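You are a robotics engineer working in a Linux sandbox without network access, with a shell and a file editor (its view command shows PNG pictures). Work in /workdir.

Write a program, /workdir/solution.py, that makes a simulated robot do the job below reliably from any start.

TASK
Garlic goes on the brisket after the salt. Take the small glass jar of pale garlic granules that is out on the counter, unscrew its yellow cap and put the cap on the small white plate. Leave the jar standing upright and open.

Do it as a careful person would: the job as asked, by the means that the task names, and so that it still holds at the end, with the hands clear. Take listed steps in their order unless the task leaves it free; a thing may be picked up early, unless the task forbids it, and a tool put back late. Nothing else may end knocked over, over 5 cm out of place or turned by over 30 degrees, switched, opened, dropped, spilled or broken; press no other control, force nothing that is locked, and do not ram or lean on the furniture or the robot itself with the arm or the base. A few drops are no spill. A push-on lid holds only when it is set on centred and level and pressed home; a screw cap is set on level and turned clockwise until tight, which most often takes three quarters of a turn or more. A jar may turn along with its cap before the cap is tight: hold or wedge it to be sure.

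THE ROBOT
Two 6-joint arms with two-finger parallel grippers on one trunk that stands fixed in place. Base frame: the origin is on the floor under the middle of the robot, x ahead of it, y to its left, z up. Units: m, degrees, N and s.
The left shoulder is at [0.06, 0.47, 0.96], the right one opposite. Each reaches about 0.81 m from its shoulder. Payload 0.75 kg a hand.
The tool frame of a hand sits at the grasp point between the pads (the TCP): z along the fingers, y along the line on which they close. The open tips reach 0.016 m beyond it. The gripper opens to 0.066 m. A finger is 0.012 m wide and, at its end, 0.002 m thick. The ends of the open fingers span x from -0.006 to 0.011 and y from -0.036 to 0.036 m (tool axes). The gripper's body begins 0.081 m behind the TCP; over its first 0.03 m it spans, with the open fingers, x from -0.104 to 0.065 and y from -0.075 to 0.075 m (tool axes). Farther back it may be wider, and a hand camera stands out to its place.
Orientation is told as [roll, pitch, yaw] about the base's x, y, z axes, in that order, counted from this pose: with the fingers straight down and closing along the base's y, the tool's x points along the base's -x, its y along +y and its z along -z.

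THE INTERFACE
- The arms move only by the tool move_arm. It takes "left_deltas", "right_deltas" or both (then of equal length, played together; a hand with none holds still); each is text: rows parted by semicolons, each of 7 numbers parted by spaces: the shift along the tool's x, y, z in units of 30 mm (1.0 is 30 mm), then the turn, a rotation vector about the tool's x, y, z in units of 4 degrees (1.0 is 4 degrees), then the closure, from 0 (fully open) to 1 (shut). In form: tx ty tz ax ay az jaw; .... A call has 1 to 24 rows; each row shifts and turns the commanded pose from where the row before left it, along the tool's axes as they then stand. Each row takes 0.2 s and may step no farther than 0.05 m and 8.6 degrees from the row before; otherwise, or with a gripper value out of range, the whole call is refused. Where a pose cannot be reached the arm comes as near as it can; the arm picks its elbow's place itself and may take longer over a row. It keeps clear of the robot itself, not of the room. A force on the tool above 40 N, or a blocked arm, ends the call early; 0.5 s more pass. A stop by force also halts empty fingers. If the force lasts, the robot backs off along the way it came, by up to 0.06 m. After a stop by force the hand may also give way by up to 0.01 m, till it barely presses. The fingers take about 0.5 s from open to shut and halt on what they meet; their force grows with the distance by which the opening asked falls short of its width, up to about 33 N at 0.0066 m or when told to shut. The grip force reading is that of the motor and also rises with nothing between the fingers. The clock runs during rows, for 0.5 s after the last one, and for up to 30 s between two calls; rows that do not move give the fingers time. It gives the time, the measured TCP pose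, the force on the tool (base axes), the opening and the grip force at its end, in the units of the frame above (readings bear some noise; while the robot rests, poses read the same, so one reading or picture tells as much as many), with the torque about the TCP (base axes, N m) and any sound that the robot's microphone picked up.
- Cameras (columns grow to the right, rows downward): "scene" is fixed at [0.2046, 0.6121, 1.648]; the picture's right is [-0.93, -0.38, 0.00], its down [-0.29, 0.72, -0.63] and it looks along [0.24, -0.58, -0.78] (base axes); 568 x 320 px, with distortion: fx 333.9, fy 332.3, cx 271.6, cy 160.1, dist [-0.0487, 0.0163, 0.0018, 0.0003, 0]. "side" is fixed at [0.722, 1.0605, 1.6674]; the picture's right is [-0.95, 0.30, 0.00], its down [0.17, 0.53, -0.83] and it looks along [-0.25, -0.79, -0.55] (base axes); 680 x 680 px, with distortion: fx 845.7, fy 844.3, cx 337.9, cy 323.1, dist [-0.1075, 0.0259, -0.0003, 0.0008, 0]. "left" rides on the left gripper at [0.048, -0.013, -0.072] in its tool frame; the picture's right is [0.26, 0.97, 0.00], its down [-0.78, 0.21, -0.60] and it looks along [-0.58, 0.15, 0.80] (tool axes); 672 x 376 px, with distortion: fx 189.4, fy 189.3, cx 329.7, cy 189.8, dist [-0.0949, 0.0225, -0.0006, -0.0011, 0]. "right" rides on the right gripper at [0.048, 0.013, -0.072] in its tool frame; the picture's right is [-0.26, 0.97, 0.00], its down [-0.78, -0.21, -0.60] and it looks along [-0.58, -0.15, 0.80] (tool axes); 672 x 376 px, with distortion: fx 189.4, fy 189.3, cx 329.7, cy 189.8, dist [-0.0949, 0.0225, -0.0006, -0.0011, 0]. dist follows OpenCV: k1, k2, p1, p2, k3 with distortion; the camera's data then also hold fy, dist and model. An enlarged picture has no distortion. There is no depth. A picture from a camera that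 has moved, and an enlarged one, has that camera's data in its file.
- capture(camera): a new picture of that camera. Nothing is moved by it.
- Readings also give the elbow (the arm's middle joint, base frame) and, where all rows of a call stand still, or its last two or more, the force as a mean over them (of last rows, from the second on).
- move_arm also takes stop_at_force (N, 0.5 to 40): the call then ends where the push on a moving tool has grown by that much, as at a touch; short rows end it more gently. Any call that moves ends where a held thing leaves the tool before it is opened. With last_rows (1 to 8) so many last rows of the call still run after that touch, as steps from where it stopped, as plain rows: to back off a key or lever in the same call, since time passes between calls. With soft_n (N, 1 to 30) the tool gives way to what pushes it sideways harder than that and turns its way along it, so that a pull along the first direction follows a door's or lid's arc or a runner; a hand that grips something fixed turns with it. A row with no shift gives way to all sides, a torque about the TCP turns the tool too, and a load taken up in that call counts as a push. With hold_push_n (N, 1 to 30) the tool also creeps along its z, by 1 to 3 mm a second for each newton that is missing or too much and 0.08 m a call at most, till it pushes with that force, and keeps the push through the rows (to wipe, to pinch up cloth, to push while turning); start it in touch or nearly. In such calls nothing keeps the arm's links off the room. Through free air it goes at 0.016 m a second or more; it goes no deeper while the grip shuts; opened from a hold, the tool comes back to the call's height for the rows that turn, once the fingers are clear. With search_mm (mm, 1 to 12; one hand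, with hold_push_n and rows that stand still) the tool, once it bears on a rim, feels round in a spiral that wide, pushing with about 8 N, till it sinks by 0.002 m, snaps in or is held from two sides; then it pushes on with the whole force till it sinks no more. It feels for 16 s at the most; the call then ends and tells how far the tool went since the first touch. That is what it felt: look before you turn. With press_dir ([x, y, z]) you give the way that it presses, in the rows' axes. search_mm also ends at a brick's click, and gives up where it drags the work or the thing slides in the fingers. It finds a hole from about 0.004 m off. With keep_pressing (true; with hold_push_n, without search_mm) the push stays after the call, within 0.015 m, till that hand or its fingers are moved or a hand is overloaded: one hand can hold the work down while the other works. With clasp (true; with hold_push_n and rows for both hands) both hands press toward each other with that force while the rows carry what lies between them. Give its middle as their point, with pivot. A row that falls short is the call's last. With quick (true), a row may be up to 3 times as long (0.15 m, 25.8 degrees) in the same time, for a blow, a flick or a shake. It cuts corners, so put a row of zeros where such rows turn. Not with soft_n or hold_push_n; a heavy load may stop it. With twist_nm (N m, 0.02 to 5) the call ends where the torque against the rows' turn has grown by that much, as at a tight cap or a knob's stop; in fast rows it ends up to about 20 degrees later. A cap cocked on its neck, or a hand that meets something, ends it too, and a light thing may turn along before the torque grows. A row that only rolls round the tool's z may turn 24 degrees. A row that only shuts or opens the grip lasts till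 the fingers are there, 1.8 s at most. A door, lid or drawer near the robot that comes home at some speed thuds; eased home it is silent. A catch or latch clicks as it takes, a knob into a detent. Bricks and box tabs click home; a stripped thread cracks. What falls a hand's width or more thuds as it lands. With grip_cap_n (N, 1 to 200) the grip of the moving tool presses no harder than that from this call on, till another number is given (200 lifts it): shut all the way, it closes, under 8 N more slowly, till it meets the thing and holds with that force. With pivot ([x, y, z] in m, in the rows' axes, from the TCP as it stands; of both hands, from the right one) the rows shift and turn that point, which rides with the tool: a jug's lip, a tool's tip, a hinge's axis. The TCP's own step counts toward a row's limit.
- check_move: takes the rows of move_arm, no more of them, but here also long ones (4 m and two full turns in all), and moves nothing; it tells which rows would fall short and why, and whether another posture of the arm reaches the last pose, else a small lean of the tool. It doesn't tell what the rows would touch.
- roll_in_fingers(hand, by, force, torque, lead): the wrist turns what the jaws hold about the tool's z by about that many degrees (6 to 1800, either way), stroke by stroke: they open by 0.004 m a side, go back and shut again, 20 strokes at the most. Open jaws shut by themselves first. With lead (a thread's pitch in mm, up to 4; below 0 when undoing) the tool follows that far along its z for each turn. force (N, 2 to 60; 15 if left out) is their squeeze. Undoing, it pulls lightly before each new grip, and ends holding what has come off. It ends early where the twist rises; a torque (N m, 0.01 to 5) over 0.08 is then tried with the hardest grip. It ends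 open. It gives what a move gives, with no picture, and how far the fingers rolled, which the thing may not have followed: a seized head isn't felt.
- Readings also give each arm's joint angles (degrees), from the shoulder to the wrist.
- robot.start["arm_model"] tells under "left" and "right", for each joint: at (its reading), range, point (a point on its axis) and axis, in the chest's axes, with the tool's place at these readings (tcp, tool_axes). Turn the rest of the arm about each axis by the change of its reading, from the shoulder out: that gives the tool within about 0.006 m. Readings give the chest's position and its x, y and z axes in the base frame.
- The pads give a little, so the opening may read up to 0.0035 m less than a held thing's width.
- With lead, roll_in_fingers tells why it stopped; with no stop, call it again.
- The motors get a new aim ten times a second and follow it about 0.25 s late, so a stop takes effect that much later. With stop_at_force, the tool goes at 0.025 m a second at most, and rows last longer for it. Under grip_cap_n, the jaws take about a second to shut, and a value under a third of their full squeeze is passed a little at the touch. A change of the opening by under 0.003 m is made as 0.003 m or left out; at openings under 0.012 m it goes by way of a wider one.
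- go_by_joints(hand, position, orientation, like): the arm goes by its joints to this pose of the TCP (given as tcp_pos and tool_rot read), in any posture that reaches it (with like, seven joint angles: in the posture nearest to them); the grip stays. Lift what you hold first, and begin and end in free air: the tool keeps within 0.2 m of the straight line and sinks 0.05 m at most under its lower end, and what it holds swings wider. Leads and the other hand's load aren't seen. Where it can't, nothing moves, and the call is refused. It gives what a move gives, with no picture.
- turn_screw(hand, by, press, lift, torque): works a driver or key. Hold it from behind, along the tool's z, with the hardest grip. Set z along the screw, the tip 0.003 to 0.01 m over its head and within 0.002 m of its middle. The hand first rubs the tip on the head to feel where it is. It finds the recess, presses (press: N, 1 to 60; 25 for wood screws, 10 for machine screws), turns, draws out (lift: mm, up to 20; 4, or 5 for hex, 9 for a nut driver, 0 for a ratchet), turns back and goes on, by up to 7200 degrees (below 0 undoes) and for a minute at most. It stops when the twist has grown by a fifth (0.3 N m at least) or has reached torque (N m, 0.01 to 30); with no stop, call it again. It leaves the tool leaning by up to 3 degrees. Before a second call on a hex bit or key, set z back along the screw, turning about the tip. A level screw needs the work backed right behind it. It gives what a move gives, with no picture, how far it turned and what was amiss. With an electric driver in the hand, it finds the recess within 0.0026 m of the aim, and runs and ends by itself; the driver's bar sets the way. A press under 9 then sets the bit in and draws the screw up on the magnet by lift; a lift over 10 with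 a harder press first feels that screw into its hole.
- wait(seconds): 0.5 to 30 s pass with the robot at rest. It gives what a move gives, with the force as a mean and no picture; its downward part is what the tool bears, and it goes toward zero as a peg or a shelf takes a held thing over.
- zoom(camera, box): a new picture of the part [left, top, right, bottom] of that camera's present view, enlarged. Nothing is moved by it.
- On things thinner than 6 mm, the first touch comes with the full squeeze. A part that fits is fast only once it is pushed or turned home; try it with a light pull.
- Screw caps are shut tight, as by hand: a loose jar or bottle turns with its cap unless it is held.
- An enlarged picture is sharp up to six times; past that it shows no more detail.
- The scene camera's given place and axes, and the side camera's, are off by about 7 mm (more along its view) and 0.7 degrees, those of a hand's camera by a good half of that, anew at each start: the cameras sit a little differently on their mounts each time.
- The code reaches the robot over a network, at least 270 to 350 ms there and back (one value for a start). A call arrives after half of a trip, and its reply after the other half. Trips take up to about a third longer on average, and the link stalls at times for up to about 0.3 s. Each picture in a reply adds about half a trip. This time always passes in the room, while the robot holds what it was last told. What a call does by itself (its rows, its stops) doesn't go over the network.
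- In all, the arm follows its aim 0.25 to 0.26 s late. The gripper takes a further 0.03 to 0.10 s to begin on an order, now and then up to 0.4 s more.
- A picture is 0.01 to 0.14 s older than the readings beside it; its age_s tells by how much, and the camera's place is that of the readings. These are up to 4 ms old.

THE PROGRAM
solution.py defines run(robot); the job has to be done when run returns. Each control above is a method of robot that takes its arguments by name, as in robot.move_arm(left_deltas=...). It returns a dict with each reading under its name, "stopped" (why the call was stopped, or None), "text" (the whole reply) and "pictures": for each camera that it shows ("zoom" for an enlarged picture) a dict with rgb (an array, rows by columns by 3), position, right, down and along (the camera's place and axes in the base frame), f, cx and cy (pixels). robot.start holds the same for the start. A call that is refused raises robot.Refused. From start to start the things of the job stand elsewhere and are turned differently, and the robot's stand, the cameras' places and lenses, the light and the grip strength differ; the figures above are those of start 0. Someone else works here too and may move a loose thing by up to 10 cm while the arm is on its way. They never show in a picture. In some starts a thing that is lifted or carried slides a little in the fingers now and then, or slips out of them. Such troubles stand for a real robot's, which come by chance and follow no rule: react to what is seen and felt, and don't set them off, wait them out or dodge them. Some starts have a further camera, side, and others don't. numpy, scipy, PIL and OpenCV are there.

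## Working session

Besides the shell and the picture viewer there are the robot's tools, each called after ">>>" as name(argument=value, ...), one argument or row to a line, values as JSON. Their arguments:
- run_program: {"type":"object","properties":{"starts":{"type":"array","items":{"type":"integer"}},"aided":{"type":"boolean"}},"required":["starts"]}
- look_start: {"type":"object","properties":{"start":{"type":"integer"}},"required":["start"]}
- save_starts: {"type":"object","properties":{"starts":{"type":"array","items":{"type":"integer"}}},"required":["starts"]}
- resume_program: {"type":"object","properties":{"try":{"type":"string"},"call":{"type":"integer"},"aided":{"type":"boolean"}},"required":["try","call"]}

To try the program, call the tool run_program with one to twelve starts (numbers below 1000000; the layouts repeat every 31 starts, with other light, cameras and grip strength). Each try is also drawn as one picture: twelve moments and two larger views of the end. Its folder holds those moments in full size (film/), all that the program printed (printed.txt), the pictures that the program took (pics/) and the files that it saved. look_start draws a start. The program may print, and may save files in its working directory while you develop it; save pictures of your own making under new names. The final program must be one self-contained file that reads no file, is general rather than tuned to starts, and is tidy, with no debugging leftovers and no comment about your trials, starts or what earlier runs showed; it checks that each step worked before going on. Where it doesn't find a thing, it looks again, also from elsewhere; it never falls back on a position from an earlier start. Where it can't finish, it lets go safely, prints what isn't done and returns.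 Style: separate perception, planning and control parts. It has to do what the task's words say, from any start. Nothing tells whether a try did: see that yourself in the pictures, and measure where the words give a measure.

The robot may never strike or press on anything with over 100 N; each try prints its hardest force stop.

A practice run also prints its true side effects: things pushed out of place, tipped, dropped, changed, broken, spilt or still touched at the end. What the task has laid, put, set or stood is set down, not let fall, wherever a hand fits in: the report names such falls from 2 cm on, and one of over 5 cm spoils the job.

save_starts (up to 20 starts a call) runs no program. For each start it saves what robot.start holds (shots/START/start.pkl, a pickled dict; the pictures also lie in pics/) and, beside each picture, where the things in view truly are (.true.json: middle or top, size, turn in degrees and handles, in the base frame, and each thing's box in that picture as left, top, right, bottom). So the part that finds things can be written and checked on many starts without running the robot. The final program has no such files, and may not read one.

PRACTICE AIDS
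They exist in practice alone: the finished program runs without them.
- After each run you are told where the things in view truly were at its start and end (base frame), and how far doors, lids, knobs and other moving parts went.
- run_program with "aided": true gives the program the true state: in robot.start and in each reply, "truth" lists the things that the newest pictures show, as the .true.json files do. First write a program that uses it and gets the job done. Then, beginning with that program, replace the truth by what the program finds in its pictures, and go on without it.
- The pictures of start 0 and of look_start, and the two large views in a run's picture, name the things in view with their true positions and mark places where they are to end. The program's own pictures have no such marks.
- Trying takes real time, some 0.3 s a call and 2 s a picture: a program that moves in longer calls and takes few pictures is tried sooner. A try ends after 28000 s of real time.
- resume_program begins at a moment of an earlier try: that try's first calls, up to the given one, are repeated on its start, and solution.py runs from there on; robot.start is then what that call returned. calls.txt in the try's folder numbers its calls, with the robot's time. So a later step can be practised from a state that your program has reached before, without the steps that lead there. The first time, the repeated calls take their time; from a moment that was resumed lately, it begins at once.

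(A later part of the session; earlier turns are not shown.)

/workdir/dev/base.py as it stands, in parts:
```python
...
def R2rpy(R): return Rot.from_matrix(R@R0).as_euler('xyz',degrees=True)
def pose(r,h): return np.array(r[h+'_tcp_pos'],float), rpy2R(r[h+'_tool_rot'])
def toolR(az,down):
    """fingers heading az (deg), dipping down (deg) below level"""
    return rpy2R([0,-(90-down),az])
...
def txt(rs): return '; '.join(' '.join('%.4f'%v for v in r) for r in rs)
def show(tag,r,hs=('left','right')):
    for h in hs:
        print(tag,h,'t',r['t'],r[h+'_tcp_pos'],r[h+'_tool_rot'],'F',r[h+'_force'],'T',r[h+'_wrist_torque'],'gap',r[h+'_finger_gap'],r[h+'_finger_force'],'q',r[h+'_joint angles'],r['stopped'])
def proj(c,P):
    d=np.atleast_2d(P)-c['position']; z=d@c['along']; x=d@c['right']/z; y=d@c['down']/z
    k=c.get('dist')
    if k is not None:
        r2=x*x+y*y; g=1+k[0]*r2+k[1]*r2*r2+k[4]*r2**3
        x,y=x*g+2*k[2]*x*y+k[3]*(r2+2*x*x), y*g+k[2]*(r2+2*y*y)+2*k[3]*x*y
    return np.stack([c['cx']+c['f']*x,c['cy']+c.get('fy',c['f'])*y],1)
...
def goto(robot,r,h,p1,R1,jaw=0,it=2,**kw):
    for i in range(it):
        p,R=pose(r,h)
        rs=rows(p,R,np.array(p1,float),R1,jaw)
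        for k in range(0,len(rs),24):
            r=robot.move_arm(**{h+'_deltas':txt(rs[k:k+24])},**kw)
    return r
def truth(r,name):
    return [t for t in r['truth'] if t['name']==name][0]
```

View /workdir/pics/t.png

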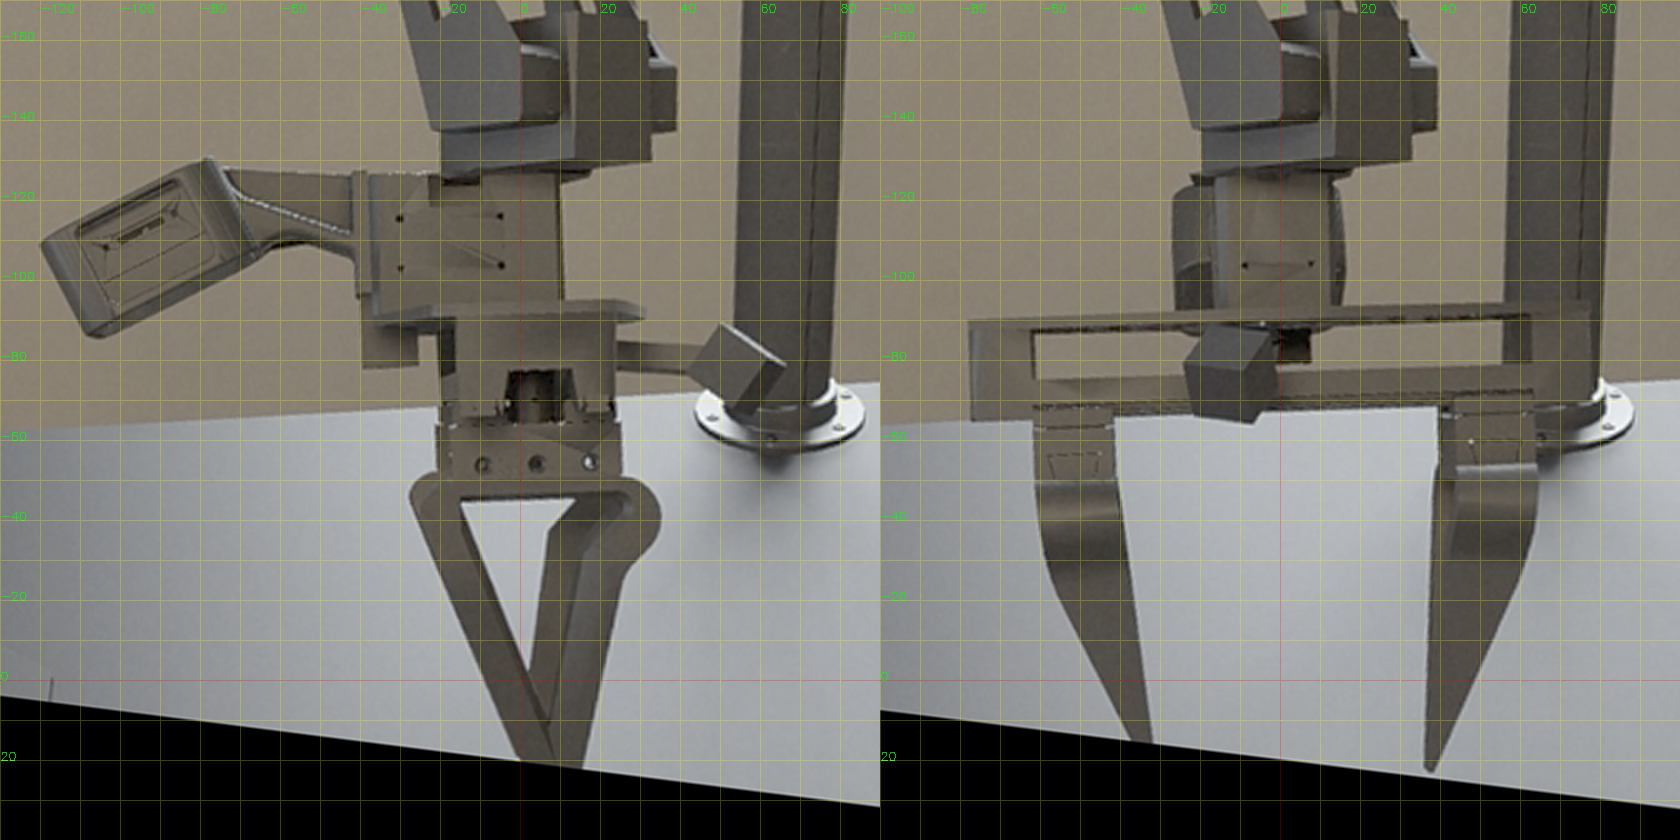

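View /workdir/pics/t2.png

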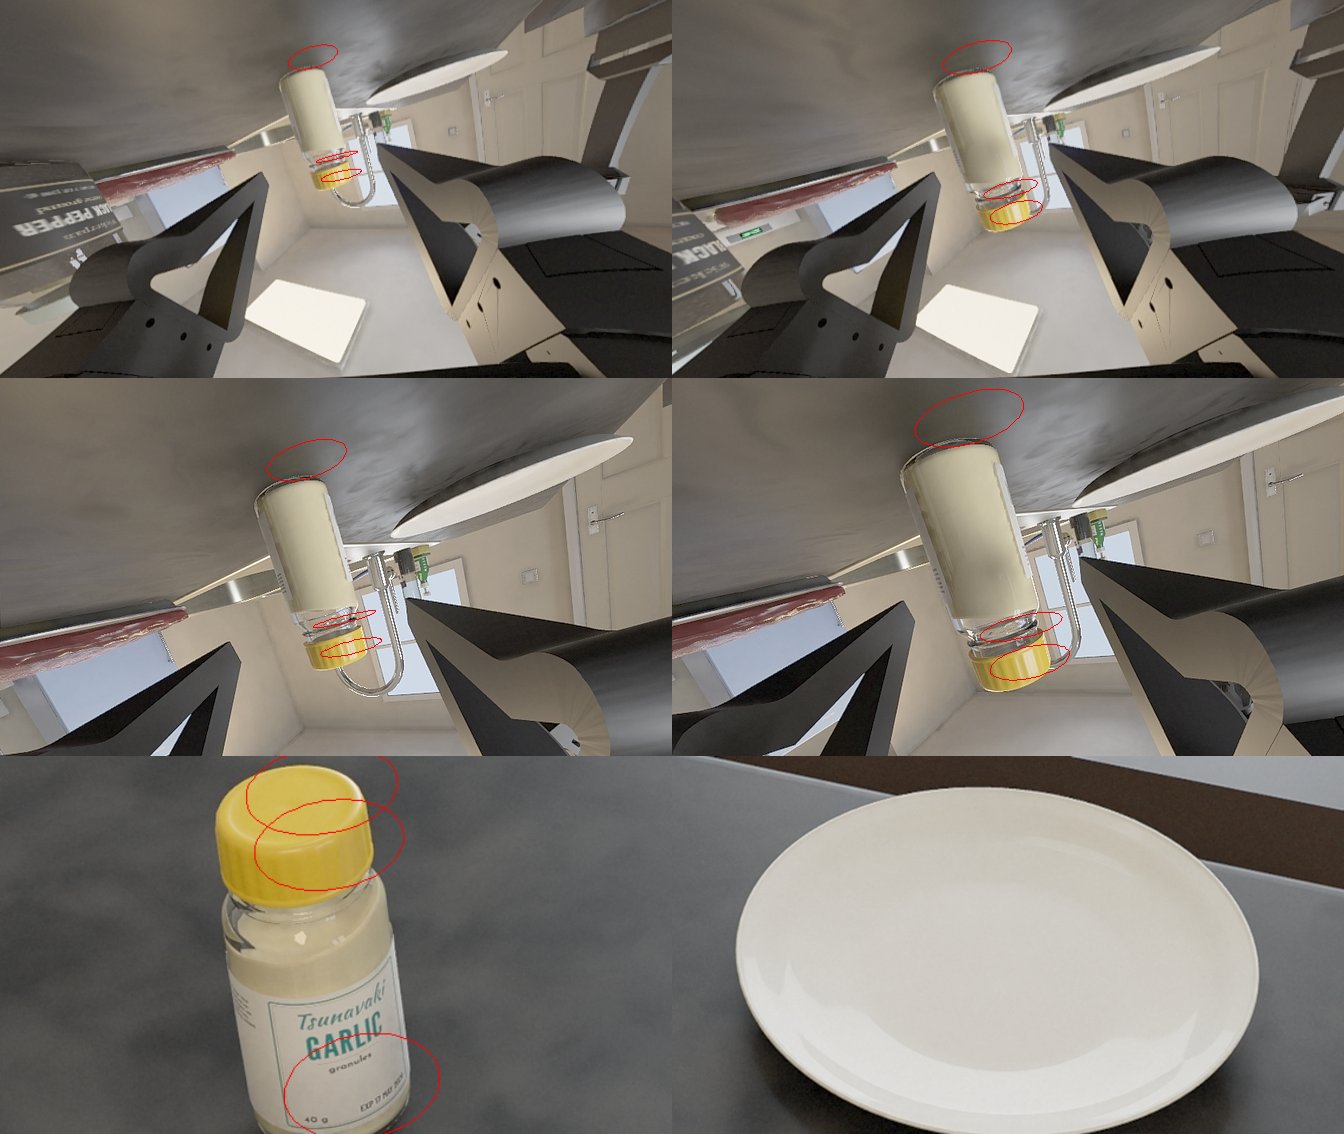

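```bash
cd /workdir; cat > dev/tips.py <<'E'
import sys; sys.path.insert(0,'/workdir/dev')
from base import *
ims=[]
for s in range(0,12):
    d=pickle.load(open(f'shots/{s}/start.pkl','rb'))
    h='left' if s%2 else 'right'
    c=d['pictures'][h]; p,R=pose(d,h)
    print(s,h,np.round(R.T@(c['position']-p),4),np.round(R.T@c['along'],3),c['f'],c['cx'],c['cy'],c['dist'],d[h+'_finger_gap'])
    im=(255*(c['rgb'][:,:,::-1]/255.)**0.5).astype('uint8')
    k=2.5
    im=cv2.resize(im,None,fx=k,fy=k,interpolation=cv2.INTER_CUBIC)
    for y in(-.033,.033):
        for x in (-.006,.011):
            u,v=(proj(c,p+R@[x,y,0.016])[0]+.5)*k
            cv2.circle(im,(int(u),int(v)),2,(0,0,255),-1)
    ims.append(im[int(105*k):int(235*k),int(225*k):int(445*k)])
cv2.imwrite('pics/t.png',np.vstack([np.hstack(ims[i*3:i*3+3]) for i in range(4)]))
E
python3 dev/tips.py
```

```text
0 right [ 0.048   0.0115 -0.0725] [-0.576 -0.152  0.803] 189.4 329.7 189.8 [-0.0949  0.0225 -0.0006 -0.0011  0.    ] 0.0661
1 left [ 0.0491 -0.0141 -0.0724] [-0.577  0.154  0.802] 189.4 329.7 189.8 [-0.0949  0.0225 -0.0006 -0.0011  0.    ] 0.0659
2 right [ 0.0484  0.0141 -0.0727] [-0.576 -0.153  0.803] 189.4 329.7 189.8 [-0.0949  0.0225 -0.0006 -0.0011  0.    ] 0.0659
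3 left [ 0.0491 -0.0122 -0.0726] [-0.577  0.15   0.803] 189.4 329.7 189.8 [-0.0949  0.0225 -0.0006 -0.0011  0.    ] 0.066
4 right [ 0.047   0.0131 -0.0711] [-0.577 -0.153  0.802] 189.4 329.7 189.8 [-0.0949  0.0225 -0.0006 -0.0011  0.    ] 0.0661
5 left [ 0.0488 -0.0142 -0.0724] [-0.576  0.153  0.803] 189.4 329.7 189.8 [-0.0949  0.0225 -0.0006 -0.0011  0.    ] 0.066
6 right [ 0.0474  0.0121 -0.0725] [-0.576 -0.153  0.803] 189.4 329.7 189.8 [-0.0949  0.0225 -0.0006 -0.0011  0.    ] 0.066
7 left [ 0.0494 -0.0124 -0.0724] [-0.575  0.153  0.804] 189.4 329.7 189.8 [-0.0949  0.0225 -0.0006 -0.0011  0.    ] 0.066
8 right [ 0.0474  0.0121 -0.0726] [-0.576 -0.152  0.803] 189.4 329.7 189.8 [-0.0949  0.0225 -0.0006 -0.0011  0.    ] 0.0661
9 left [ 0.0487 -0.012  -0.0727] [-0.577  0.152  0.803] 189.4 329.7 189.8 [-0.0949  0.0225 -0.0006 -0.0011  0.    ] 0.0659
10 right [ 0.0494  0.0121 -0.0722] [-0.577 -0.154  0.802] 189.4 329.7 189.8 [-0.0949  0.0225 -0.0006 -0.0011  0.    ] 0.0659
11 left [ 0.0471 -0.0135 -0.0726] [-0.578  0.153  0.802] 189.4 329.7 189.8 [-0.0949  0.0225 -0.0006 -0.0011  0.    ] 0.066
```

View /workdir/pics/t.png

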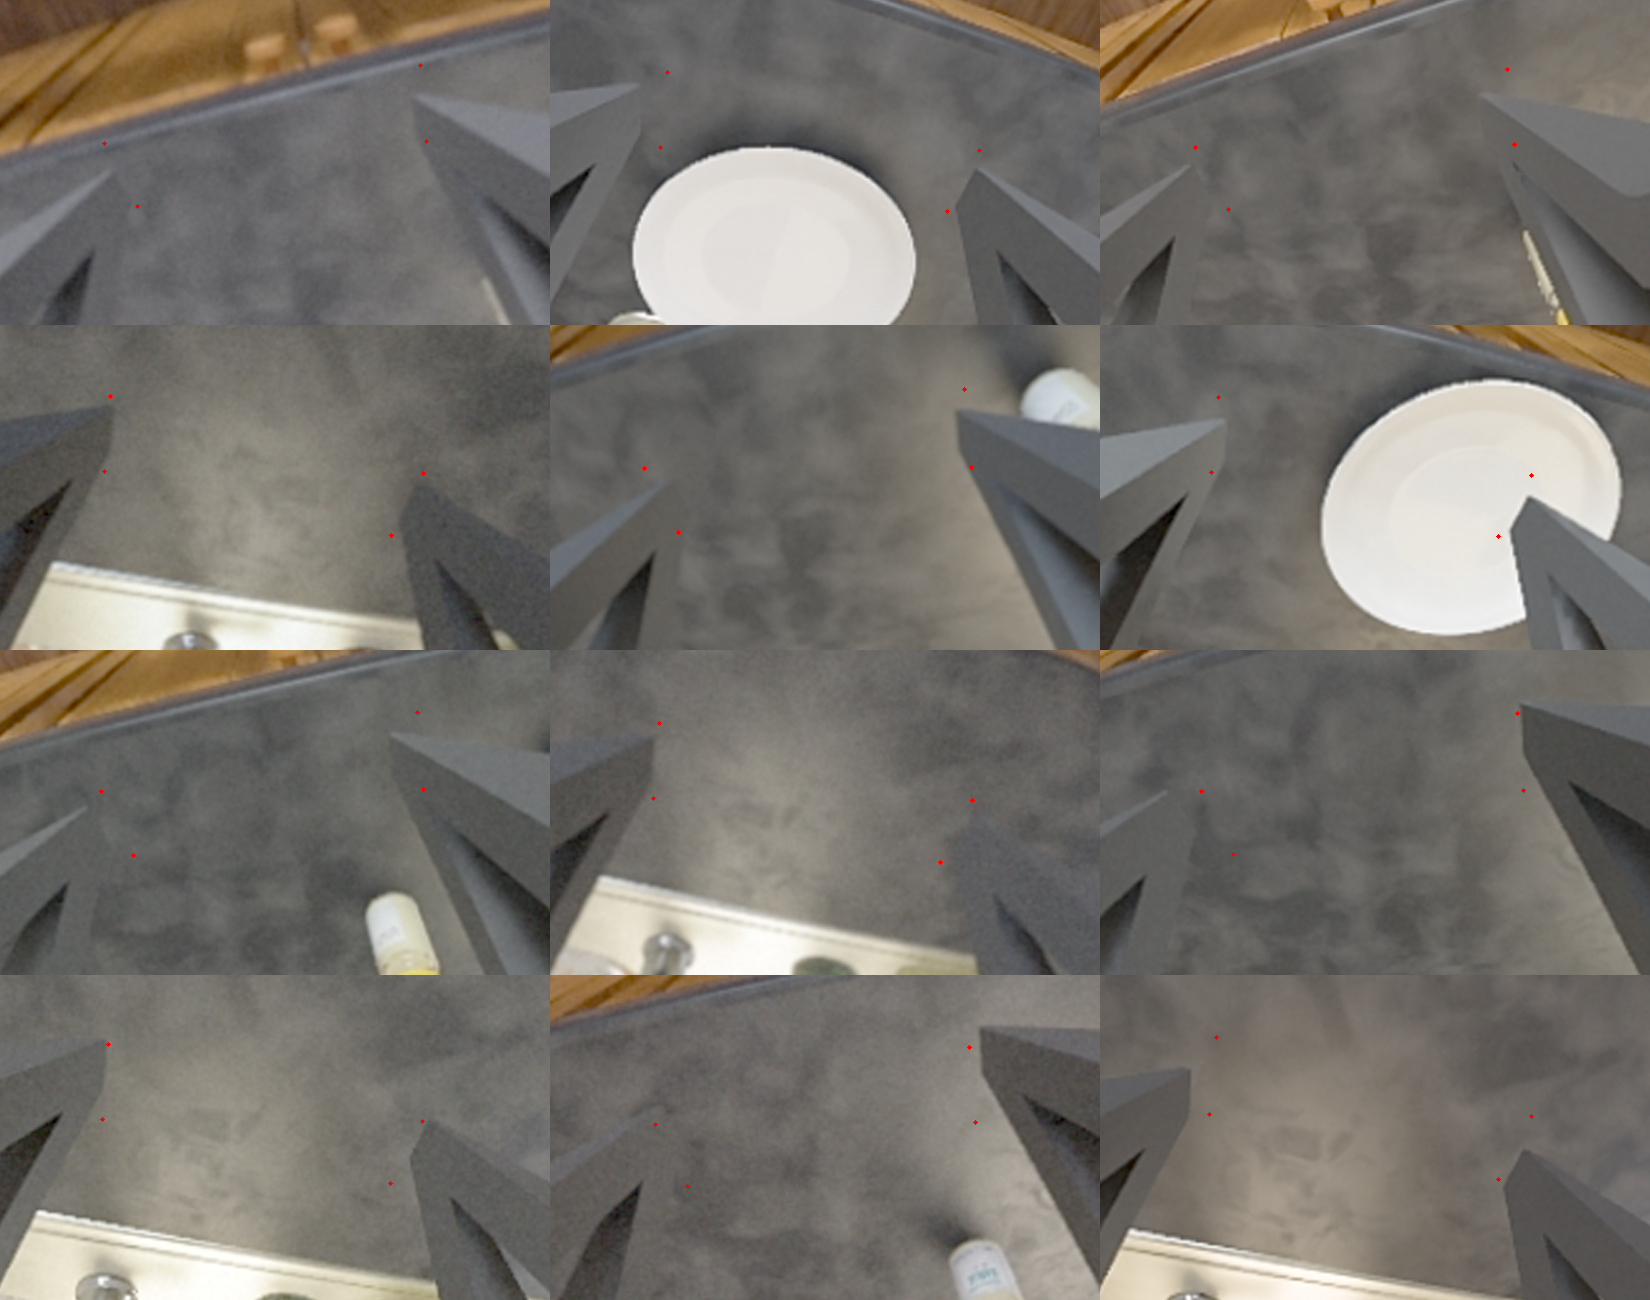

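```bash
cd /workdir; cat dev/base.py > solution.py; cat >> solution.py <<'E'
def run(robot):
    s=robot.start; r=s
    out={'truth':s['truth']}
    jar=np.array(truth(s,'spice jar')['centre'])
    r=robot.go_by_joints(hand='left',position=[0.42,0.25,1.2],orientation=list(R2rpy(toolR(-40,0))))
    Rr=toolR(65,15)
    r=robot.go_by_joints(hand='right',position=list(jar-Rr[:,2]*0.12+[0,0,0.10]),orientation=list(R2rpy(Rr))); show('c',r)
    for jaw in (0.8,0.0):
        row=txt([[0,0,0,0,0,0,jaw]]*4)
        r=robot.move_arm(left_deltas=row,right_deltas=row)
        for h in ('left','right'):
            z=robot.zoom(camera=h,box=[130,100,550,336])['pictures']['zoom']
            out[h,jaw]=(pose(r,h),r[h+'_finger_gap'],z)
    r=goto(robot,r,'right',jar-Rr[:,2]*0.04+[0,0,0.035],Rr); show('d',r,['right'])
    c=s['pictures']['right']; z=robot.zoom(camera='right',box=[120,0,540,236])['pictures']['zoom']
    out['jar']=(pose(r,'right'),z)
    pickle.dump(out,open('geo.pkl','wb'))
E
```

```text
(no output)
```

>>> run_program(
  starts=[3,5,8,12,13,18,22,25],
  aided=true,
)

```text
start 3: the program ran to its end; ended at 16 s after 11 calls; force stops 0; side effects: none; picture: runs/005_start3/film.png
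truly, at the start (base frame, m): spice jar middle [0.508, -0.145, 0.96], turned 28.0 degrees; side plate middle [0.502, 0.158, 0.92], turned 135.0 degrees; lid middle [0.508, -0.145, 1.004], turned 28.0 degrees; cap of the dish soap middle [0.672, 0.63, 1.117], turned 80.0 degrees; tap lever middle [0.69, 0.53, 0.98], turned to -0.0 degrees (shut 0.0, open 40.0); bottle of dish soap middle [0.672, 0.63, 1.017], turned 80.0 degrees; mixer tap spout middle [0.768, 0.47, 1.181], turned to 0.0 degrees (shut 0.0, open 60.0); sponge middle [0.67, 0.75, 0.927]
truly, at the end (base frame, m): spice jar middle [0.508, -0.145, 0.96], turned 28.0 degrees; side plate middle [0.502, 0.158, 0.92], turned 135.0 degrees; lid middle [0.508, -0.145, 1.004], turned 28.0 degrees; jar of black pepper middle [0.752, -0.216, 0.977], turned -125.0 degrees; pepper lid middle [0.752, -0.216, 1.039], turned -125.0 degrees; paper towel on the roll middle [0.709, -0.393, 1.066], its own corners [[0.633, -0.429, 0.93], [0.613, -0.408, 1.2], [0.757, -0.448, 1.201], [0.757, -0.449, 0.93]], 5% lying open; wooden towel holder middle [0.708, -0.42, 1.089], turned -65.0 degrees; mixer tap spout middle [0.768, 0.47, 1.181], turned to 0.0 degrees (shut 0.0, open 60.0); tap lever middle [0.69, 0.53, 0.98], turned to -0.0 degrees (shut 0.0, open 40.0)
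truly, parts that move: tap lever turns from 0 (shut) to 40 (open) degrees: -0 at the start, -0 to -0 on the way, -0 at the end; mixer tap spout turns from 0 (shut) to 60 (open) degrees: 0 at the start, 0 to 0 on the way, 0 at the end
c left t 6.5 [0.4251, 0.2476, 1.1869] [-8.8, -88.2, -31.1] F [9.4, -3.0, -2.1] T [-0.2, -0.1, -0.22] gap 0.066 0.2 q [23.9, -22.6, 0.0, 125.4, 123.4, 19.3, -125.2] None
c right t 6.5 [0.4612, -0.2476, 1.0758] [6.1, -73.6, 59.5] F [14.2, 1.8, -1.8] T [0.06, 0.09, 0.49] gap 0.066 0.1 q [8.4, -0.8, 0.0, 116.3, 87.7, 54.1, -108.2] None
d right t 15.6 [0.4926, -0.1798, 1.006] [-0.2, -75.0, 65.0] F [-11.6, -5.9, 1.8] T [0.11, -0.03, 0.27] gap 0.066 0.1 q [18.3, 13.7, 0.0, 113.1, 105.2, 46.6, -126.9] None

start 5: the program ran to its end; ended at 16 s after 11 calls; force stops 0; side effects: none; picture: runs/005_start5/film.png
truly, at the start (base frame, m): spice jar middle [0.391, -0.093, 0.96], turned -34.0 degrees; side plate middle [0.389, 0.172, 0.92], turned 12.0 degrees; lid middle [0.391, -0.093, 1.004], turned -34.0 degrees; paper towel on the roll middle [0.639, -0.383, 1.067], its own corners [[0.706, -0.399, 0.93], [0.707, -0.398, 1.201], [0.648, -0.315, 1.204], [0.653, -0.314, 0.933]], 3% lying open; paper towel on the roll middle [0.659, -0.343, 1.066], its own corners [[0.583, -0.379, 0.93], [0.563, -0.358, 1.2], [0.707, -0.398, 1.201], [0.707, -0.399, 0.93]], 5% lying open; roll of paper towels middle [0.658, -0.37, 1.069], turned -90.0 degrees; wooden towel holder middle [0.658, -0.37, 1.089], turned -65.0 degrees; pepper lid middle [0.702, -0.166, 1.039], turned -125.0 degrees; jar of black pepper middle [0.702, -0.166, 0.977], turned -125.0 degrees
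truly, at the end (base frame, m): spice jar middle [0.391, -0.093, 0.96], turned -34.0 degrees; side plate middle [0.389, 0.172, 0.92], turned 12.0 degrees; lid middle [0.391, -0.093, 1.004], turned -34.0 degrees; jar of black pepper middle [0.702, -0.166, 0.977], turned -125.0 degrees; pepper lid middle [0.702, -0.166, 1.039], turned -125.0 degrees; paper towel on the roll middle [0.659, -0.343, 1.066], its own corners [[0.583, -0.379, 0.93], [0.563, -0.358, 1.2], [0.707, -0.398, 1.201], [0.707, -0.399, 0.93]], 5% lying open; paper towel on the roll middle [0.639, -0.383, 1.067], its own corners [[0.706, -0.399, 0.93], [0.707, -0.398, 1.201], [0.648, -0.315, 1.204], [0.653, -0.314, 0.933]], 3% lying open; wooden towel holder middle [0.658, -0.37, 1.089], turned -65.0 degrees; roll of paper towels middle [0.658, -0.37, 1.069], turned -90.0 degrees; mixer tap spout middle [0.718, 0.52, 1.181], turned to 0.0 degrees (shut 0.0, open 60.0); tap lever middle [0.64, 0.58, 0.98], turned to -0.0 degrees (shut 0.0, open 40.0)
truly, parts that move: mixer tap spout turns from 0 (shut) to 60 (open) degrees: 0 at the start, 0 to 0 on the way, 0 at the end; tap lever turns from 0 (shut) to 40 (open) degrees: -0 at the start, -0 to -0 on the way, -0 at the end
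c left t 6.4 [0.4252, 0.2479, 1.1891] [-13.3, -88.4, -26.4] F [8.0, -7.1, 2.3] T [0.09, 0.2, 0.32] gap 0.066 0.2 q [24.0, -22.7, 0.0, 125.3, -56.2, -19.0, 54.6] None
c right t 6.4 [0.343, -0.1956, 1.0817] [3.3, -73.6, 62.6] F [10.9, 5.4, 0.2] T [0.08, 0.01, 0.43] gap 0.066 0.0 q [25.8, -19.7, 0.0, 134.2, 94.3, 38.4, -108.0] None
d right t 15.7 [0.3737, -0.1258, 1.0068] [-0.7, -75.4, 65.9] F [-9.3, -4.6, 1.1] T [-0.3, 0.06, -0.31] gap 0.066 0.0 q [36.0, 1.1, 0.0, 131.1, 128.9, 37.3, -143.7] None

start 8: the program ran to its end; ended at 16 s after 11 calls; force stops 0; side effects: none; picture: runs/005_start8/film.png
truly, at the start (base frame, m): spice jar middle [0.497, -0.099, 0.96], turned 113.0 degrees; side plate middle [0.51, 0.117, 0.92], turned 22.0 degrees; lid middle [0.497, -0.099, 1.004], turned 113.0 degrees; paper towel on the roll middle [0.709, -0.442, 1.066], its own corners [[0.633, -0.479, 0.93], [0.613, -0.458, 1.2], [0.757, -0.498, 1.201], [0.757, -0.498, 0.93]], 5% lying open; paper towel on the roll middle [0.689, -0.483, 1.067], its own corners [[0.756, -0.499, 0.93], [0.757, -0.498, 1.201], [0.698, -0.415, 1.204], [0.703, -0.414, 0.933]], 3% lying open; pepper lid middle [0.753, -0.266, 1.039], turned -125.0 degrees; roll of paper towels middle [0.708, -0.47, 1.069], turned -90.0 degrees; jar of black pepper middle [0.753, -0.266, 0.977], turned -125.0 degrees
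truly, at the end (base frame, m): spice jar middle [0.497, -0.099, 0.96], turned 113.0 degrees; side plate middle [0.51, 0.117, 0.92], turned 22.0 degrees; lid middle [0.497, -0.099, 1.004], turned 113.0 degrees; jar of black pepper middle [0.753, -0.266, 0.977], turned -125.0 degrees; pepper lid middle [0.753, -0.266, 1.039], turned -125.0 degrees; mixer tap spout middle [0.768, 0.42, 1.181], turned to 0.0 degrees (shut 0.0, open 60.0); tap lever middle [0.69, 0.48, 0.98], turned to -0.0 degrees (shut 0.0, open 40.0); cap of the dish soap middle [0.672, 0.58, 1.117], turned 80.0 degrees; paper towel on the roll middle [0.709, -0.442, 1.066], its own corners [[0.633, -0.479, 0.93], [0.613, -0.458, 1.2], [0.757, -0.498, 1.201], [0.757, -0.498, 0.93]], 5% lying open; wooden towel holder middle [0.708, -0.47, 1.089], turned -65.0 degrees; roll of paper towels middle [0.708, -0.47, 1.069], turned -90.0 degrees; bottle of dish soap middle [0.672, 0.58, 1.017], turned 80.0 degrees
truly, parts that move: mixer tap spout turns from 0 (shut) to 60 (open) degrees: 0 at the start, 0 to 0 on the way, 0 at the end; tap lever turns from 0 (shut) to 40 (open) degrees: -0 at the start, -0 to -0 on the way, -0 at the end
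c left t 6.3 [0.4256, 0.2481, 1.1881] [-10.4, -88.4, -29.5] F [10.2, -5.8, 1.4] T [0.08, 0.14, 0.23] gap 0.0661 0.0 q [23.8, -22.6, 0.0, 125.3, -56.4, -19.5, 54.6] None
c right t 6.3 [0.4489, -0.2024, 1.0838] [2.4, -74.2, 63.2] F [6.8, 1.8, 2.3] T [0.05, 0.02, 0.34] gap 0.0661 0.1 q [16.6, -1.9, 0.0, 116.1, 90.8, 46.6, -108.0] None
d right t 14.9 [0.481, -0.133, 1.0059] [-1.3, -75.1, 66.3] F [-10.4, -6.2, 1.3] T [0.17, -0.02, 0.18] gap 0.0658 0.1 q [25.5, 14.8, 0.0, 111.5, 110.9, 41.0, -129.2] None

start 12: the program ran to its end; ended at 16 s after 11 calls; force stops 0; side effects: none; picture: runs/005_start12/film.png
truly, at the start (base frame, m): spice jar middle [0.515, -0.178, 0.96], turned -149.0 degrees; side plate middle [0.505, 0.068, 0.92], turned -15.0 degrees; lid middle [0.515, -0.178, 1.004], turned -149.0 degrees; cap of the dish soap middle [0.672, 0.58, 1.117], turned 80.0 degrees; bottle of dish soap middle [0.672, 0.58, 1.017], turned 80.0 degrees; tap lever middle [0.69, 0.48, 0.98], turned to -0.0 degrees (shut 0.0, open 40.0); mixer tap spout middle [0.768, 0.42, 1.181], turned to 0.0 degrees (shut 0.0, open 60.0); sponge middle [0.67, 0.7, 0.927]
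truly, at the end (base frame, m): spice jar middle [0.515, -0.178, 0.96], turned -149.0 degrees; side plate middle [0.505, 0.068, 0.92], turned -15.0 degrees; lid middle [0.515, -0.178, 1.004], turned -149.0 degrees; pepper lid middle [0.752, -0.266, 1.039], turned -125.0 degrees; jar of black pepper middle [0.752, -0.266, 0.977], turned -125.0 degrees; paper towel on the roll middle [0.708, -0.443, 1.066], its own corners [[0.633, -0.479, 0.93], [0.613, -0.458, 1.2], [0.757, -0.498, 1.201], [0.757, -0.499, 0.93]], 5% lying open; paper towel on the roll middle [0.689, -0.483, 1.067], its own corners [[0.756, -0.499, 0.93], [0.757, -0.498, 1.201], [0.698, -0.415, 1.204], [0.703, -0.414, 0.933]], 3% lying open; wooden towel holder middle [0.708, -0.47, 1.089], turned -65.0 degrees; roll of paper towels middle [0.708, -0.47, 1.069], turned -90.0 degrees; mixer tap spout middle [0.768, 0.42, 1.181], turned to 0.0 degrees (shut 0.0, open 60.0); tap lever middle [0.69, 0.48, 0.98], turned to -0.0 degrees (shut 0.0, open 40.0); cap of the dish soap middle [0.672, 0.58, 1.117], turned 80.0 degrees; used paper towel middle [0.889, -0.413, 0.923], its own corners [[0.934, -0.5, 0.911], [0.946, -0.421, 0.938], [0.836, -0.411, 0.936], [0.819, -0.452, 0.91]], 61% lying open
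truly, parts that move: tap lever turns from 0 (shut) to 40 (open) degrees: -0 at the start, -0 to -0 on the way, -0 at the end; mixer tap spout turns from 0 (shut) to 60 (open) degrees: 0 at the start, 0 to 0 on the way, 0 at the end
c left t 6.4 [0.4253, 0.2482, 1.1898] [-9.7, -88.4, -30.5] F [12.0, -2.5, 2.6] T [-0.06, -0.16, -0.3] gap 0.0659 0.0 q [23.6, -22.7, 0.0, 125.1, 122.3, 19.7, -124.1] None
c right t 6.4 [0.4656, -0.2822, 1.0892] [0.5, -74.4, 64.9] F [3.3, -0.1, 6.7] T [0.05, 0.08, 0.4] gap 0.0659 0.0 q [2.2, -1.7, 0.0, 115.0, 84.9, 59.7, -108.1] None
d right t 15.8 [0.4989, -0.2124, 1.004] [-0.5, -75.0, 65.4] F [-14.0, -4.4, 1.2] T [0.04, -0.05, 0.23] gap 0.0659 0.0 q [13.1, 13.5, 0.0, 113.8, 101.5, 50.8, -126.3] None

start 13: the program ran to its end; ended at 17 s after 11 calls; force stops 0; side effects: none; picture: runs/005_start13/film.png
truly, at the start (base frame, m): spice jar middle [0.529, -0.072, 0.96], turned -72.0 degrees; side plate middle [0.411, 0.234, 0.92], turned -120.0 degrees; lid middle [0.529, -0.072, 1.004], turned -72.0 degrees; paper towel on the roll middle [0.639, -0.383, 1.067], its own corners [[0.706, -0.399, 0.93], [0.707, -0.398, 1.201], [0.648, -0.315, 1.204], [0.653, -0.314, 0.933]], 3% lying open; paper towel on the roll middle [0.659, -0.343, 1.066], its own corners [[0.583, -0.379, 0.93], [0.563, -0.358, 1.2], [0.707, -0.398, 1.201], [0.707, -0.399, 0.93]], 5% lying open; roll of paper towels middle [0.658, -0.37, 1.069], turned -90.0 degrees; pepper lid middle [0.702, -0.166, 1.039], turned -125.0 degrees; jar of black pepper middle [0.702, -0.166, 0.977], turned -125.0 degrees; wooden towel holder middle [0.658, -0.37, 1.089], turned -65.0 degrees
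truly, at the end (base frame, m): spice jar middle [0.529, -0.072, 0.96], turned -72.0 degrees; side plate middle [0.411, 0.234, 0.92], turned -120.0 degrees; lid middle [0.529, -0.072, 1.004], turned -72.0 degrees; pepper lid middle [0.702, -0.166, 1.039], turned -125.0 degrees; jar of black pepper middle [0.702, -0.166, 0.977], turned -125.0 degrees; paper towel on the roll middle [0.659, -0.343, 1.066], its own corners [[0.583, -0.379, 0.93], [0.563, -0.358, 1.2], [0.707, -0.398, 1.201], [0.707, -0.399, 0.93]], 5% lying open; roll of paper towels middle [0.658, -0.37, 1.069], turned -90.0 degrees; wooden towel holder middle [0.658, -0.37, 1.089], turned -65.0 degrees; paper towel on the roll middle [0.639, -0.383, 1.067], its own corners [[0.706, -0.399, 0.93], [0.707, -0.398, 1.201], [0.648, -0.315, 1.204], [0.653, -0.314, 0.933]], 3% lying open; used paper towel middle [0.839, -0.313, 0.923], its own corners [[0.884, -0.4, 0.911], [0.896, -0.321, 0.938], [0.786, -0.311, 0.936], [0.769, -0.352, 0.91]], 61% lying open; mixer tap spout middle [0.718, 0.52, 1.181], turned to 0.0 degrees (shut 0.0, open 60.0); raw beef brisket middle [0.915, -0.029, 0.932]; grey baking sheet middle [0.933, -0.022, 0.919], turned -91.0 degrees; tap lever middle [0.64, 0.58, 0.98], turned to -0.0 degrees (shut 0.0, open 40.0)
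truly, parts that move: mixer tap spout turns from 0 (shut) to 60 (open) degrees: 0 at the start, 0 to 0 on the way, 0 at the end; tap lever turns from 0 (shut) to 40 (open) degrees: -0 at the start, -0 to -0 on the way, -0 at the end
c left t 6.7 [0.425, 0.2478, 1.1888] [-10.7, -88.5, -29.2] F [9.2, -8.2, 2.3] T [0.11, 0.21, 0.38] gap 0.066 0.0 q [23.9, -22.8, 0.0, 125.4, -56.2, -19.3, 54.5] None
c right t 6.7 [0.4787, -0.1757, 1.0882] [1.0, -74.7, 64.7] F [0.2, -0.3, 4.4] T [-0.03, 0.02, 0.41] gap 0.066 0.0 q [19.3, 4.4, 0.0, 107.9, 90.5, 44.4, -106.1] None
d right t 16.1 [0.5132, -0.1061, 1.0045] [0.0, -74.9, 64.8] F [-12.1, -6.5, 2.4] T [-0.03, -0.07, 0.19] gap 0.066 0.1 q [27.0, 21.1, 0.0, 101.5, 108.0, 38.4, -124.0] None

start 18: the program ran to its end; ended at 16 s after 11 calls; force stops 0; side effects: none; picture: runs/005_start18/film.png
truly, at the start (base frame, m): spice jar middle [0.419, -0.1, 0.96], turned -122.0 degrees; side plate middle [0.457, 0.268, 0.92], turned 5.0 degrees; lid middle [0.419, -0.1, 1.004], turned -122.0 degrees; cap of the dish soap middle [0.622, 0.63, 1.117], turned 80.0 degrees; tap lever middle [0.64, 0.53, 0.98], turned to -0.0 degrees (shut 0.0, open 40.0); bottle of dish soap middle [0.622, 0.63, 1.017], turned 80.0 degrees; mixer tap spout middle [0.718, 0.47, 1.181], turned to 0.0 degrees (shut 0.0, open 60.0); sponge middle [0.62, 0.75, 0.927]; pepper lid middle [0.703, -0.216, 1.039], turned -125.0 degrees; paper towel on the roll middle [0.659, -0.392, 1.066], its own corners [[0.583, -0.429, 0.93], [0.563, -0.408, 1.2], [0.707, -0.448, 1.201], [0.707, -0.448, 0.93]], 5% lying open; paper towel on the roll middle [0.639, -0.433, 1.067], its own corners [[0.706, -0.449, 0.93], [0.707, -0.448, 1.201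], [0.648, -0.365, 1.204], [0.653, -0.364, 0.933]], 3% lying open; jar of black pepper middle [0.703, -0.216, 0.977], turned -125.0 degrees; roll of paper towels middle [0.658, -0.42, 1.069], turned -90.0 degrees
truly, at the end (base frame, m): spice jar middle [0.419, -0.1, 0.96], turned -122.0 degrees; side plate middle [0.457, 0.268, 0.92], turned 5.0 degrees; lid middle [0.419, -0.1, 1.004], turned -122.0 degrees; jar of black pepper middle [0.703, -0.216, 0.977], turned -125.0 degrees; pepper lid middle [0.703, -0.216, 1.039], turned -125.0 degrees; paper towel on the roll middle [0.659, -0.392, 1.066], its own corners [[0.583, -0.429, 0.93], [0.563, -0.408, 1.2], [0.707, -0.448, 1.201], [0.707, -0.448, 0.93]], 5% lying open; mixer tap spout middle [0.718, 0.47, 1.181], turned to 0.0 degrees (shut 0.0, open 60.0); wooden towel holder middle [0.658, -0.42, 1.089], turned -65.0 degrees; paper towel on the roll middle [0.639, -0.433, 1.067], its own corners [[0.706, -0.449, 0.93], [0.707, -0.448, 1.201], [0.648, -0.365, 1.204], [0.653, -0.364, 0.933]], 3% lying open; roll of paper towels middle [0.658, -0.42, 1.069], turned -90.0 degrees; tap lever middle [0.64, 0.53, 0.98], turned to -0.0 degrees (shut 0.0, open 40.0); cap of the dish soap middle [0.622, 0.63, 1.117], turned 80.0 degrees
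truly, parts that move: tap lever turns from 0 (shut) to 40 (open) degrees: -0 at the start, -0 to -0 on the way, -0 at the end; mixer tap spout turns from 0 (shut) to 60 (open) degrees: 0 at the start, 0 to 0 on the way, 0 at the end
c left t 6.4 [0.425, 0.2486, 1.189] [-9.2, -88.5, -30.8] F [10.6, -1.0, 1.6] T [-0.04, -0.15, -0.28] gap 0.0661 0.3 q [23.7, -22.8, 0.0, 125.4, 123.1, 19.6, -125.0] None
c right t 6.4 [0.3715, -0.2028, 1.0805] [3.5, -73.7, 62.0] F [13.1, 5.0, 1.0] T [0.03, 0.04, 0.31] gap 0.0661 0.0 q [21.7, -15.1, 0.0, 130.5, 93.6, 41.9, -109.1] None
d right t 15.3 [0.4028, -0.1333, 1.0052] [0.4, -75.1, 64.7] F [-11.1, -4.6, 2.6] T [-0.22, 0.08, -0.27] gap 0.0661 0.0 q [31.7, 4.3, 0.0, 127.0, 122.4, 39.1, -138.9] None

start 22: the program ran to its end; ended at 16 s after 11 calls; force stops 0; side effects: none; picture: runs/005_start22/film.png
truly, at the start (base frame, m): spice jar middle [0.523, -0.032, 0.96], turned 117.0 degrees; side plate middle [0.407, 0.275, 0.92], turned -98.0 degrees; lid middle [0.523, -0.032, 1.004], turned 117.0 degrees; paper towel on the roll middle [0.659, -0.343, 1.066], its own corners [[0.583, -0.379, 0.93], [0.563, -0.358, 1.2], [0.707, -0.398, 1.201], [0.707, -0.399, 0.93]], 5% lying open; paper towel on the roll middle [0.639, -0.383, 1.067], its own corners [[0.706, -0.399, 0.93], [0.707, -0.398, 1.201], [0.648, -0.315, 1.204], [0.653, -0.314, 0.933]], 3% lying open; roll of paper towels middle [0.658, -0.37, 1.069], turned -90.0 degrees; pepper lid middle [0.702, -0.166, 1.039], turned -125.0 degrees; jar of black pepper middle [0.702, -0.166, 0.977], turned -125.0 degrees; wooden towel holder middle [0.658, -0.37, 1.089], turned -65.0 degrees
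truly, at the end (base frame, m): spice jar middle [0.523, -0.032, 0.96], turned 117.0 degrees; side plate middle [0.407, 0.275, 0.92], turned -98.0 degrees; lid middle [0.523, -0.032, 1.004], turned 117.0 degrees; jar of black pepper middle [0.702, -0.166, 0.977], turned -125.0 degrees; pepper lid middle [0.702, -0.166, 1.039], turned -125.0 degrees; paper towel on the roll middle [0.659, -0.343, 1.066], its own corners [[0.583, -0.379, 0.93], [0.563, -0.358, 1.2], [0.707, -0.398, 1.201], [0.707, -0.399, 0.93]], 5% lying open; wooden towel holder middle [0.658, -0.37, 1.089], turned -65.0 degrees; roll of paper towels middle [0.658, -0.37, 1.069], turned -90.0 degrees; paper towel on the roll middle [0.639, -0.383, 1.067], its own corners [[0.706, -0.399, 0.93], [0.707, -0.398, 1.201], [0.648, -0.315, 1.204], [0.653, -0.314, 0.933]], 3% lying open; raw beef brisket middle [0.915, -0.029, 0.932]; used paper towel middle [0.839, -0.313, 0.923], its own corners [[0.884, -0.4, 0.911], [0.896, -0.321, 0.938], [0.786, -0.311, 0.936], [0.769, -0.352, 0.91]], 61% lying open; mixer tap spout middle [0.718, 0.52, 1.181], turned to 0.0 degrees (shut 0.0, open 60.0); grey baking sheet middle [0.933, -0.022, 0.919], turned -91.0 degrees
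truly, parts that move: mixer tap spout turns from 0 (shut) to 60 (open) degrees: 0 at the start, 0 to 0 on the way, 0 at the end
c left t 6.5 [0.4247, 0.2474, 1.1883] [-15.1, -88.2, -24.8] F [9.0, -5.2, 3.8] T [0.15, 0.08, 0.22] gap 0.066 0.0 q [24.1, -22.8, 0.0, 125.3, -56.7, -19.1, 55.2] None
c right t 6.5 [0.4726, -0.1354, 1.089] [-0.1, -74.6, 65.7] F [3.1, 0.3, 5.9] T [0.0, 0.01, 0.38] gap 0.066 0.0 q [25.5, 5.9, 0.0, 105.6, 92.2, 38.4, -105.5] None
d right t 15.6 [0.5079, -0.0668, 1.0052] [-0.7, -74.9, 65.5] F [-13.4, -10.9, 2.1] T [0.1, 0.0, 0.22] gap 0.066 0.1 q [32.0, 23.5, 0.0, 97.4, 110.0, 33.9, -123.5] None

start 25: the program ran to its end; ended at 17 s after 11 calls; force stops 0; side effects: none; picture: runs/005_start25/film.png
truly, at the start (base frame, m): spice jar middle [0.49, -0.099, 0.96], turned 2.0 degrees; side plate middle [0.42, 0.258, 0.92], turned -76.0 degrees; lid middle [0.49, -0.099, 1.004], turned 2.0 degrees; paper towel on the roll middle [0.689, -0.383, 1.067], its own corners [[0.756, -0.399, 0.93], [0.757, -0.398, 1.201], [0.698, -0.315, 1.204], [0.703, -0.314, 0.933]], 3% lying open; paper towel on the roll middle [0.709, -0.342, 1.066], its own corners [[0.633, -0.379, 0.93], [0.613, -0.358, 1.2], [0.757, -0.398, 1.201], [0.757, -0.398, 0.93]], 5% lying open
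truly, at the end (base frame, m): spice jar middle [0.49, -0.099, 0.96], turned 2.0 degrees; side plate middle [0.42, 0.258, 0.92], turned -76.0 degrees; lid middle [0.49, -0.099, 1.004], turned 2.0 degrees; pepper lid middle [0.753, -0.166, 1.039], turned -125.0 degrees; jar of black pepper middle [0.753, -0.166, 0.977], turned -125.0 degrees; paper towel on the roll middle [0.709, -0.342, 1.066], its own corners [[0.633, -0.379, 0.93], [0.613, -0.358, 1.2], [0.757, -0.398, 1.201], [0.757, -0.398, 0.93]], 5% lying open; paper towel on the roll middle [0.689, -0.383, 1.067], its own corners [[0.756, -0.399, 0.93], [0.757, -0.398, 1.201], [0.698, -0.315, 1.204], [0.703, -0.314, 0.933]], 3% lying open; wooden towel holder middle [0.708, -0.37, 1.089], turned -65.0 degrees; roll of paper towels middle [0.708, -0.37, 1.069], turned -90.0 degrees; mixer tap spout middle [0.768, 0.52, 1.181], turned to 0.0 degrees (shut 0.0, open 60.0)
truly, parts that move: mixer tap spout turns from 0 (shut) to 60 (open) degrees: 0 at the start, 0 to 0 on the way, 0 at the end
c left t 6.5 [0.4247, 0.2465, 1.1879] [-7.7, -88.5, -32.5] F [11.3, -3.9, 1.9] T [-0.05, -0.13, -0.29] gap 0.066 0.1 q [24.1, -22.6, 0.0, 125.4, 124.0, 19.5, -125.9] None
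c right t 6.5 [0.4433, -0.2011, 1.0765] [5.3, -73.4, 60.7] F [15.7, 4.6, -1.3] T [0.03, 0.06, 0.44] gap 0.066 0.1 q [17.0, -2.0, 0.0, 117.4, 90.8, 46.5, -107.9] None
d right t 16.2 [0.474, -0.1335, 1.005] [-0.9, -74.9, 65.6] F [-13.6, -6.5, 0.4] T [0.01, 0.07, -0.13] gap 0.066 0.0 q [26.1, 13.7, 0.0, 113.2, 112.1, 40.5, -130.1] None
```

```bash
cd /workdir; cat > dev/v.py <<'E'
import sys; sys.path.insert(0,'/workdir/dev')
from base import *
o=pickle.load(open('runs/005_start3/geo.pkl','rb'))
g=lambda c:(255*(c['rgb'][:,:,::-1]/255.)**0.5).astype('uint8')
def grid(c):
    im=cv2.resize(g(c),None,fx=2,fy=2,interpolation=cv2.INTER_CUBIC)
    return im
cv2.imwrite('pics/t.png',np.vstack([grid(o['right',0.0][2]),grid(o['right',0.8][2])]))
print([ (k,o[k][1],{a:b for a,b in o[k][2].items() if a in('f','cx','cy')},o[k][2]['rgb'].shape) for k in o if isinstance(k,tuple)])
E
python3 dev/v.py
```

```text
[(('left', 0.8), 0.0126, {'f': 272.1, 'cx': 318.1, 'cy': 143.3}, (378, 672, 3)), (('right', 0.8), 0.0135, {'f': 272.1, 'cx': 318.1, 'cy': 143.3}, (378, 672, 3)), (('left', 0.0), 0.066, {'f': 272.1, 'cx': 318.1, 'cy': 143.3}, (378, 672, 3)), (('right', 0.0), 0.066, {'f': 272.1, 'cx': 318.1, 'cy': 143.3}, (378, 672, 3))]
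```

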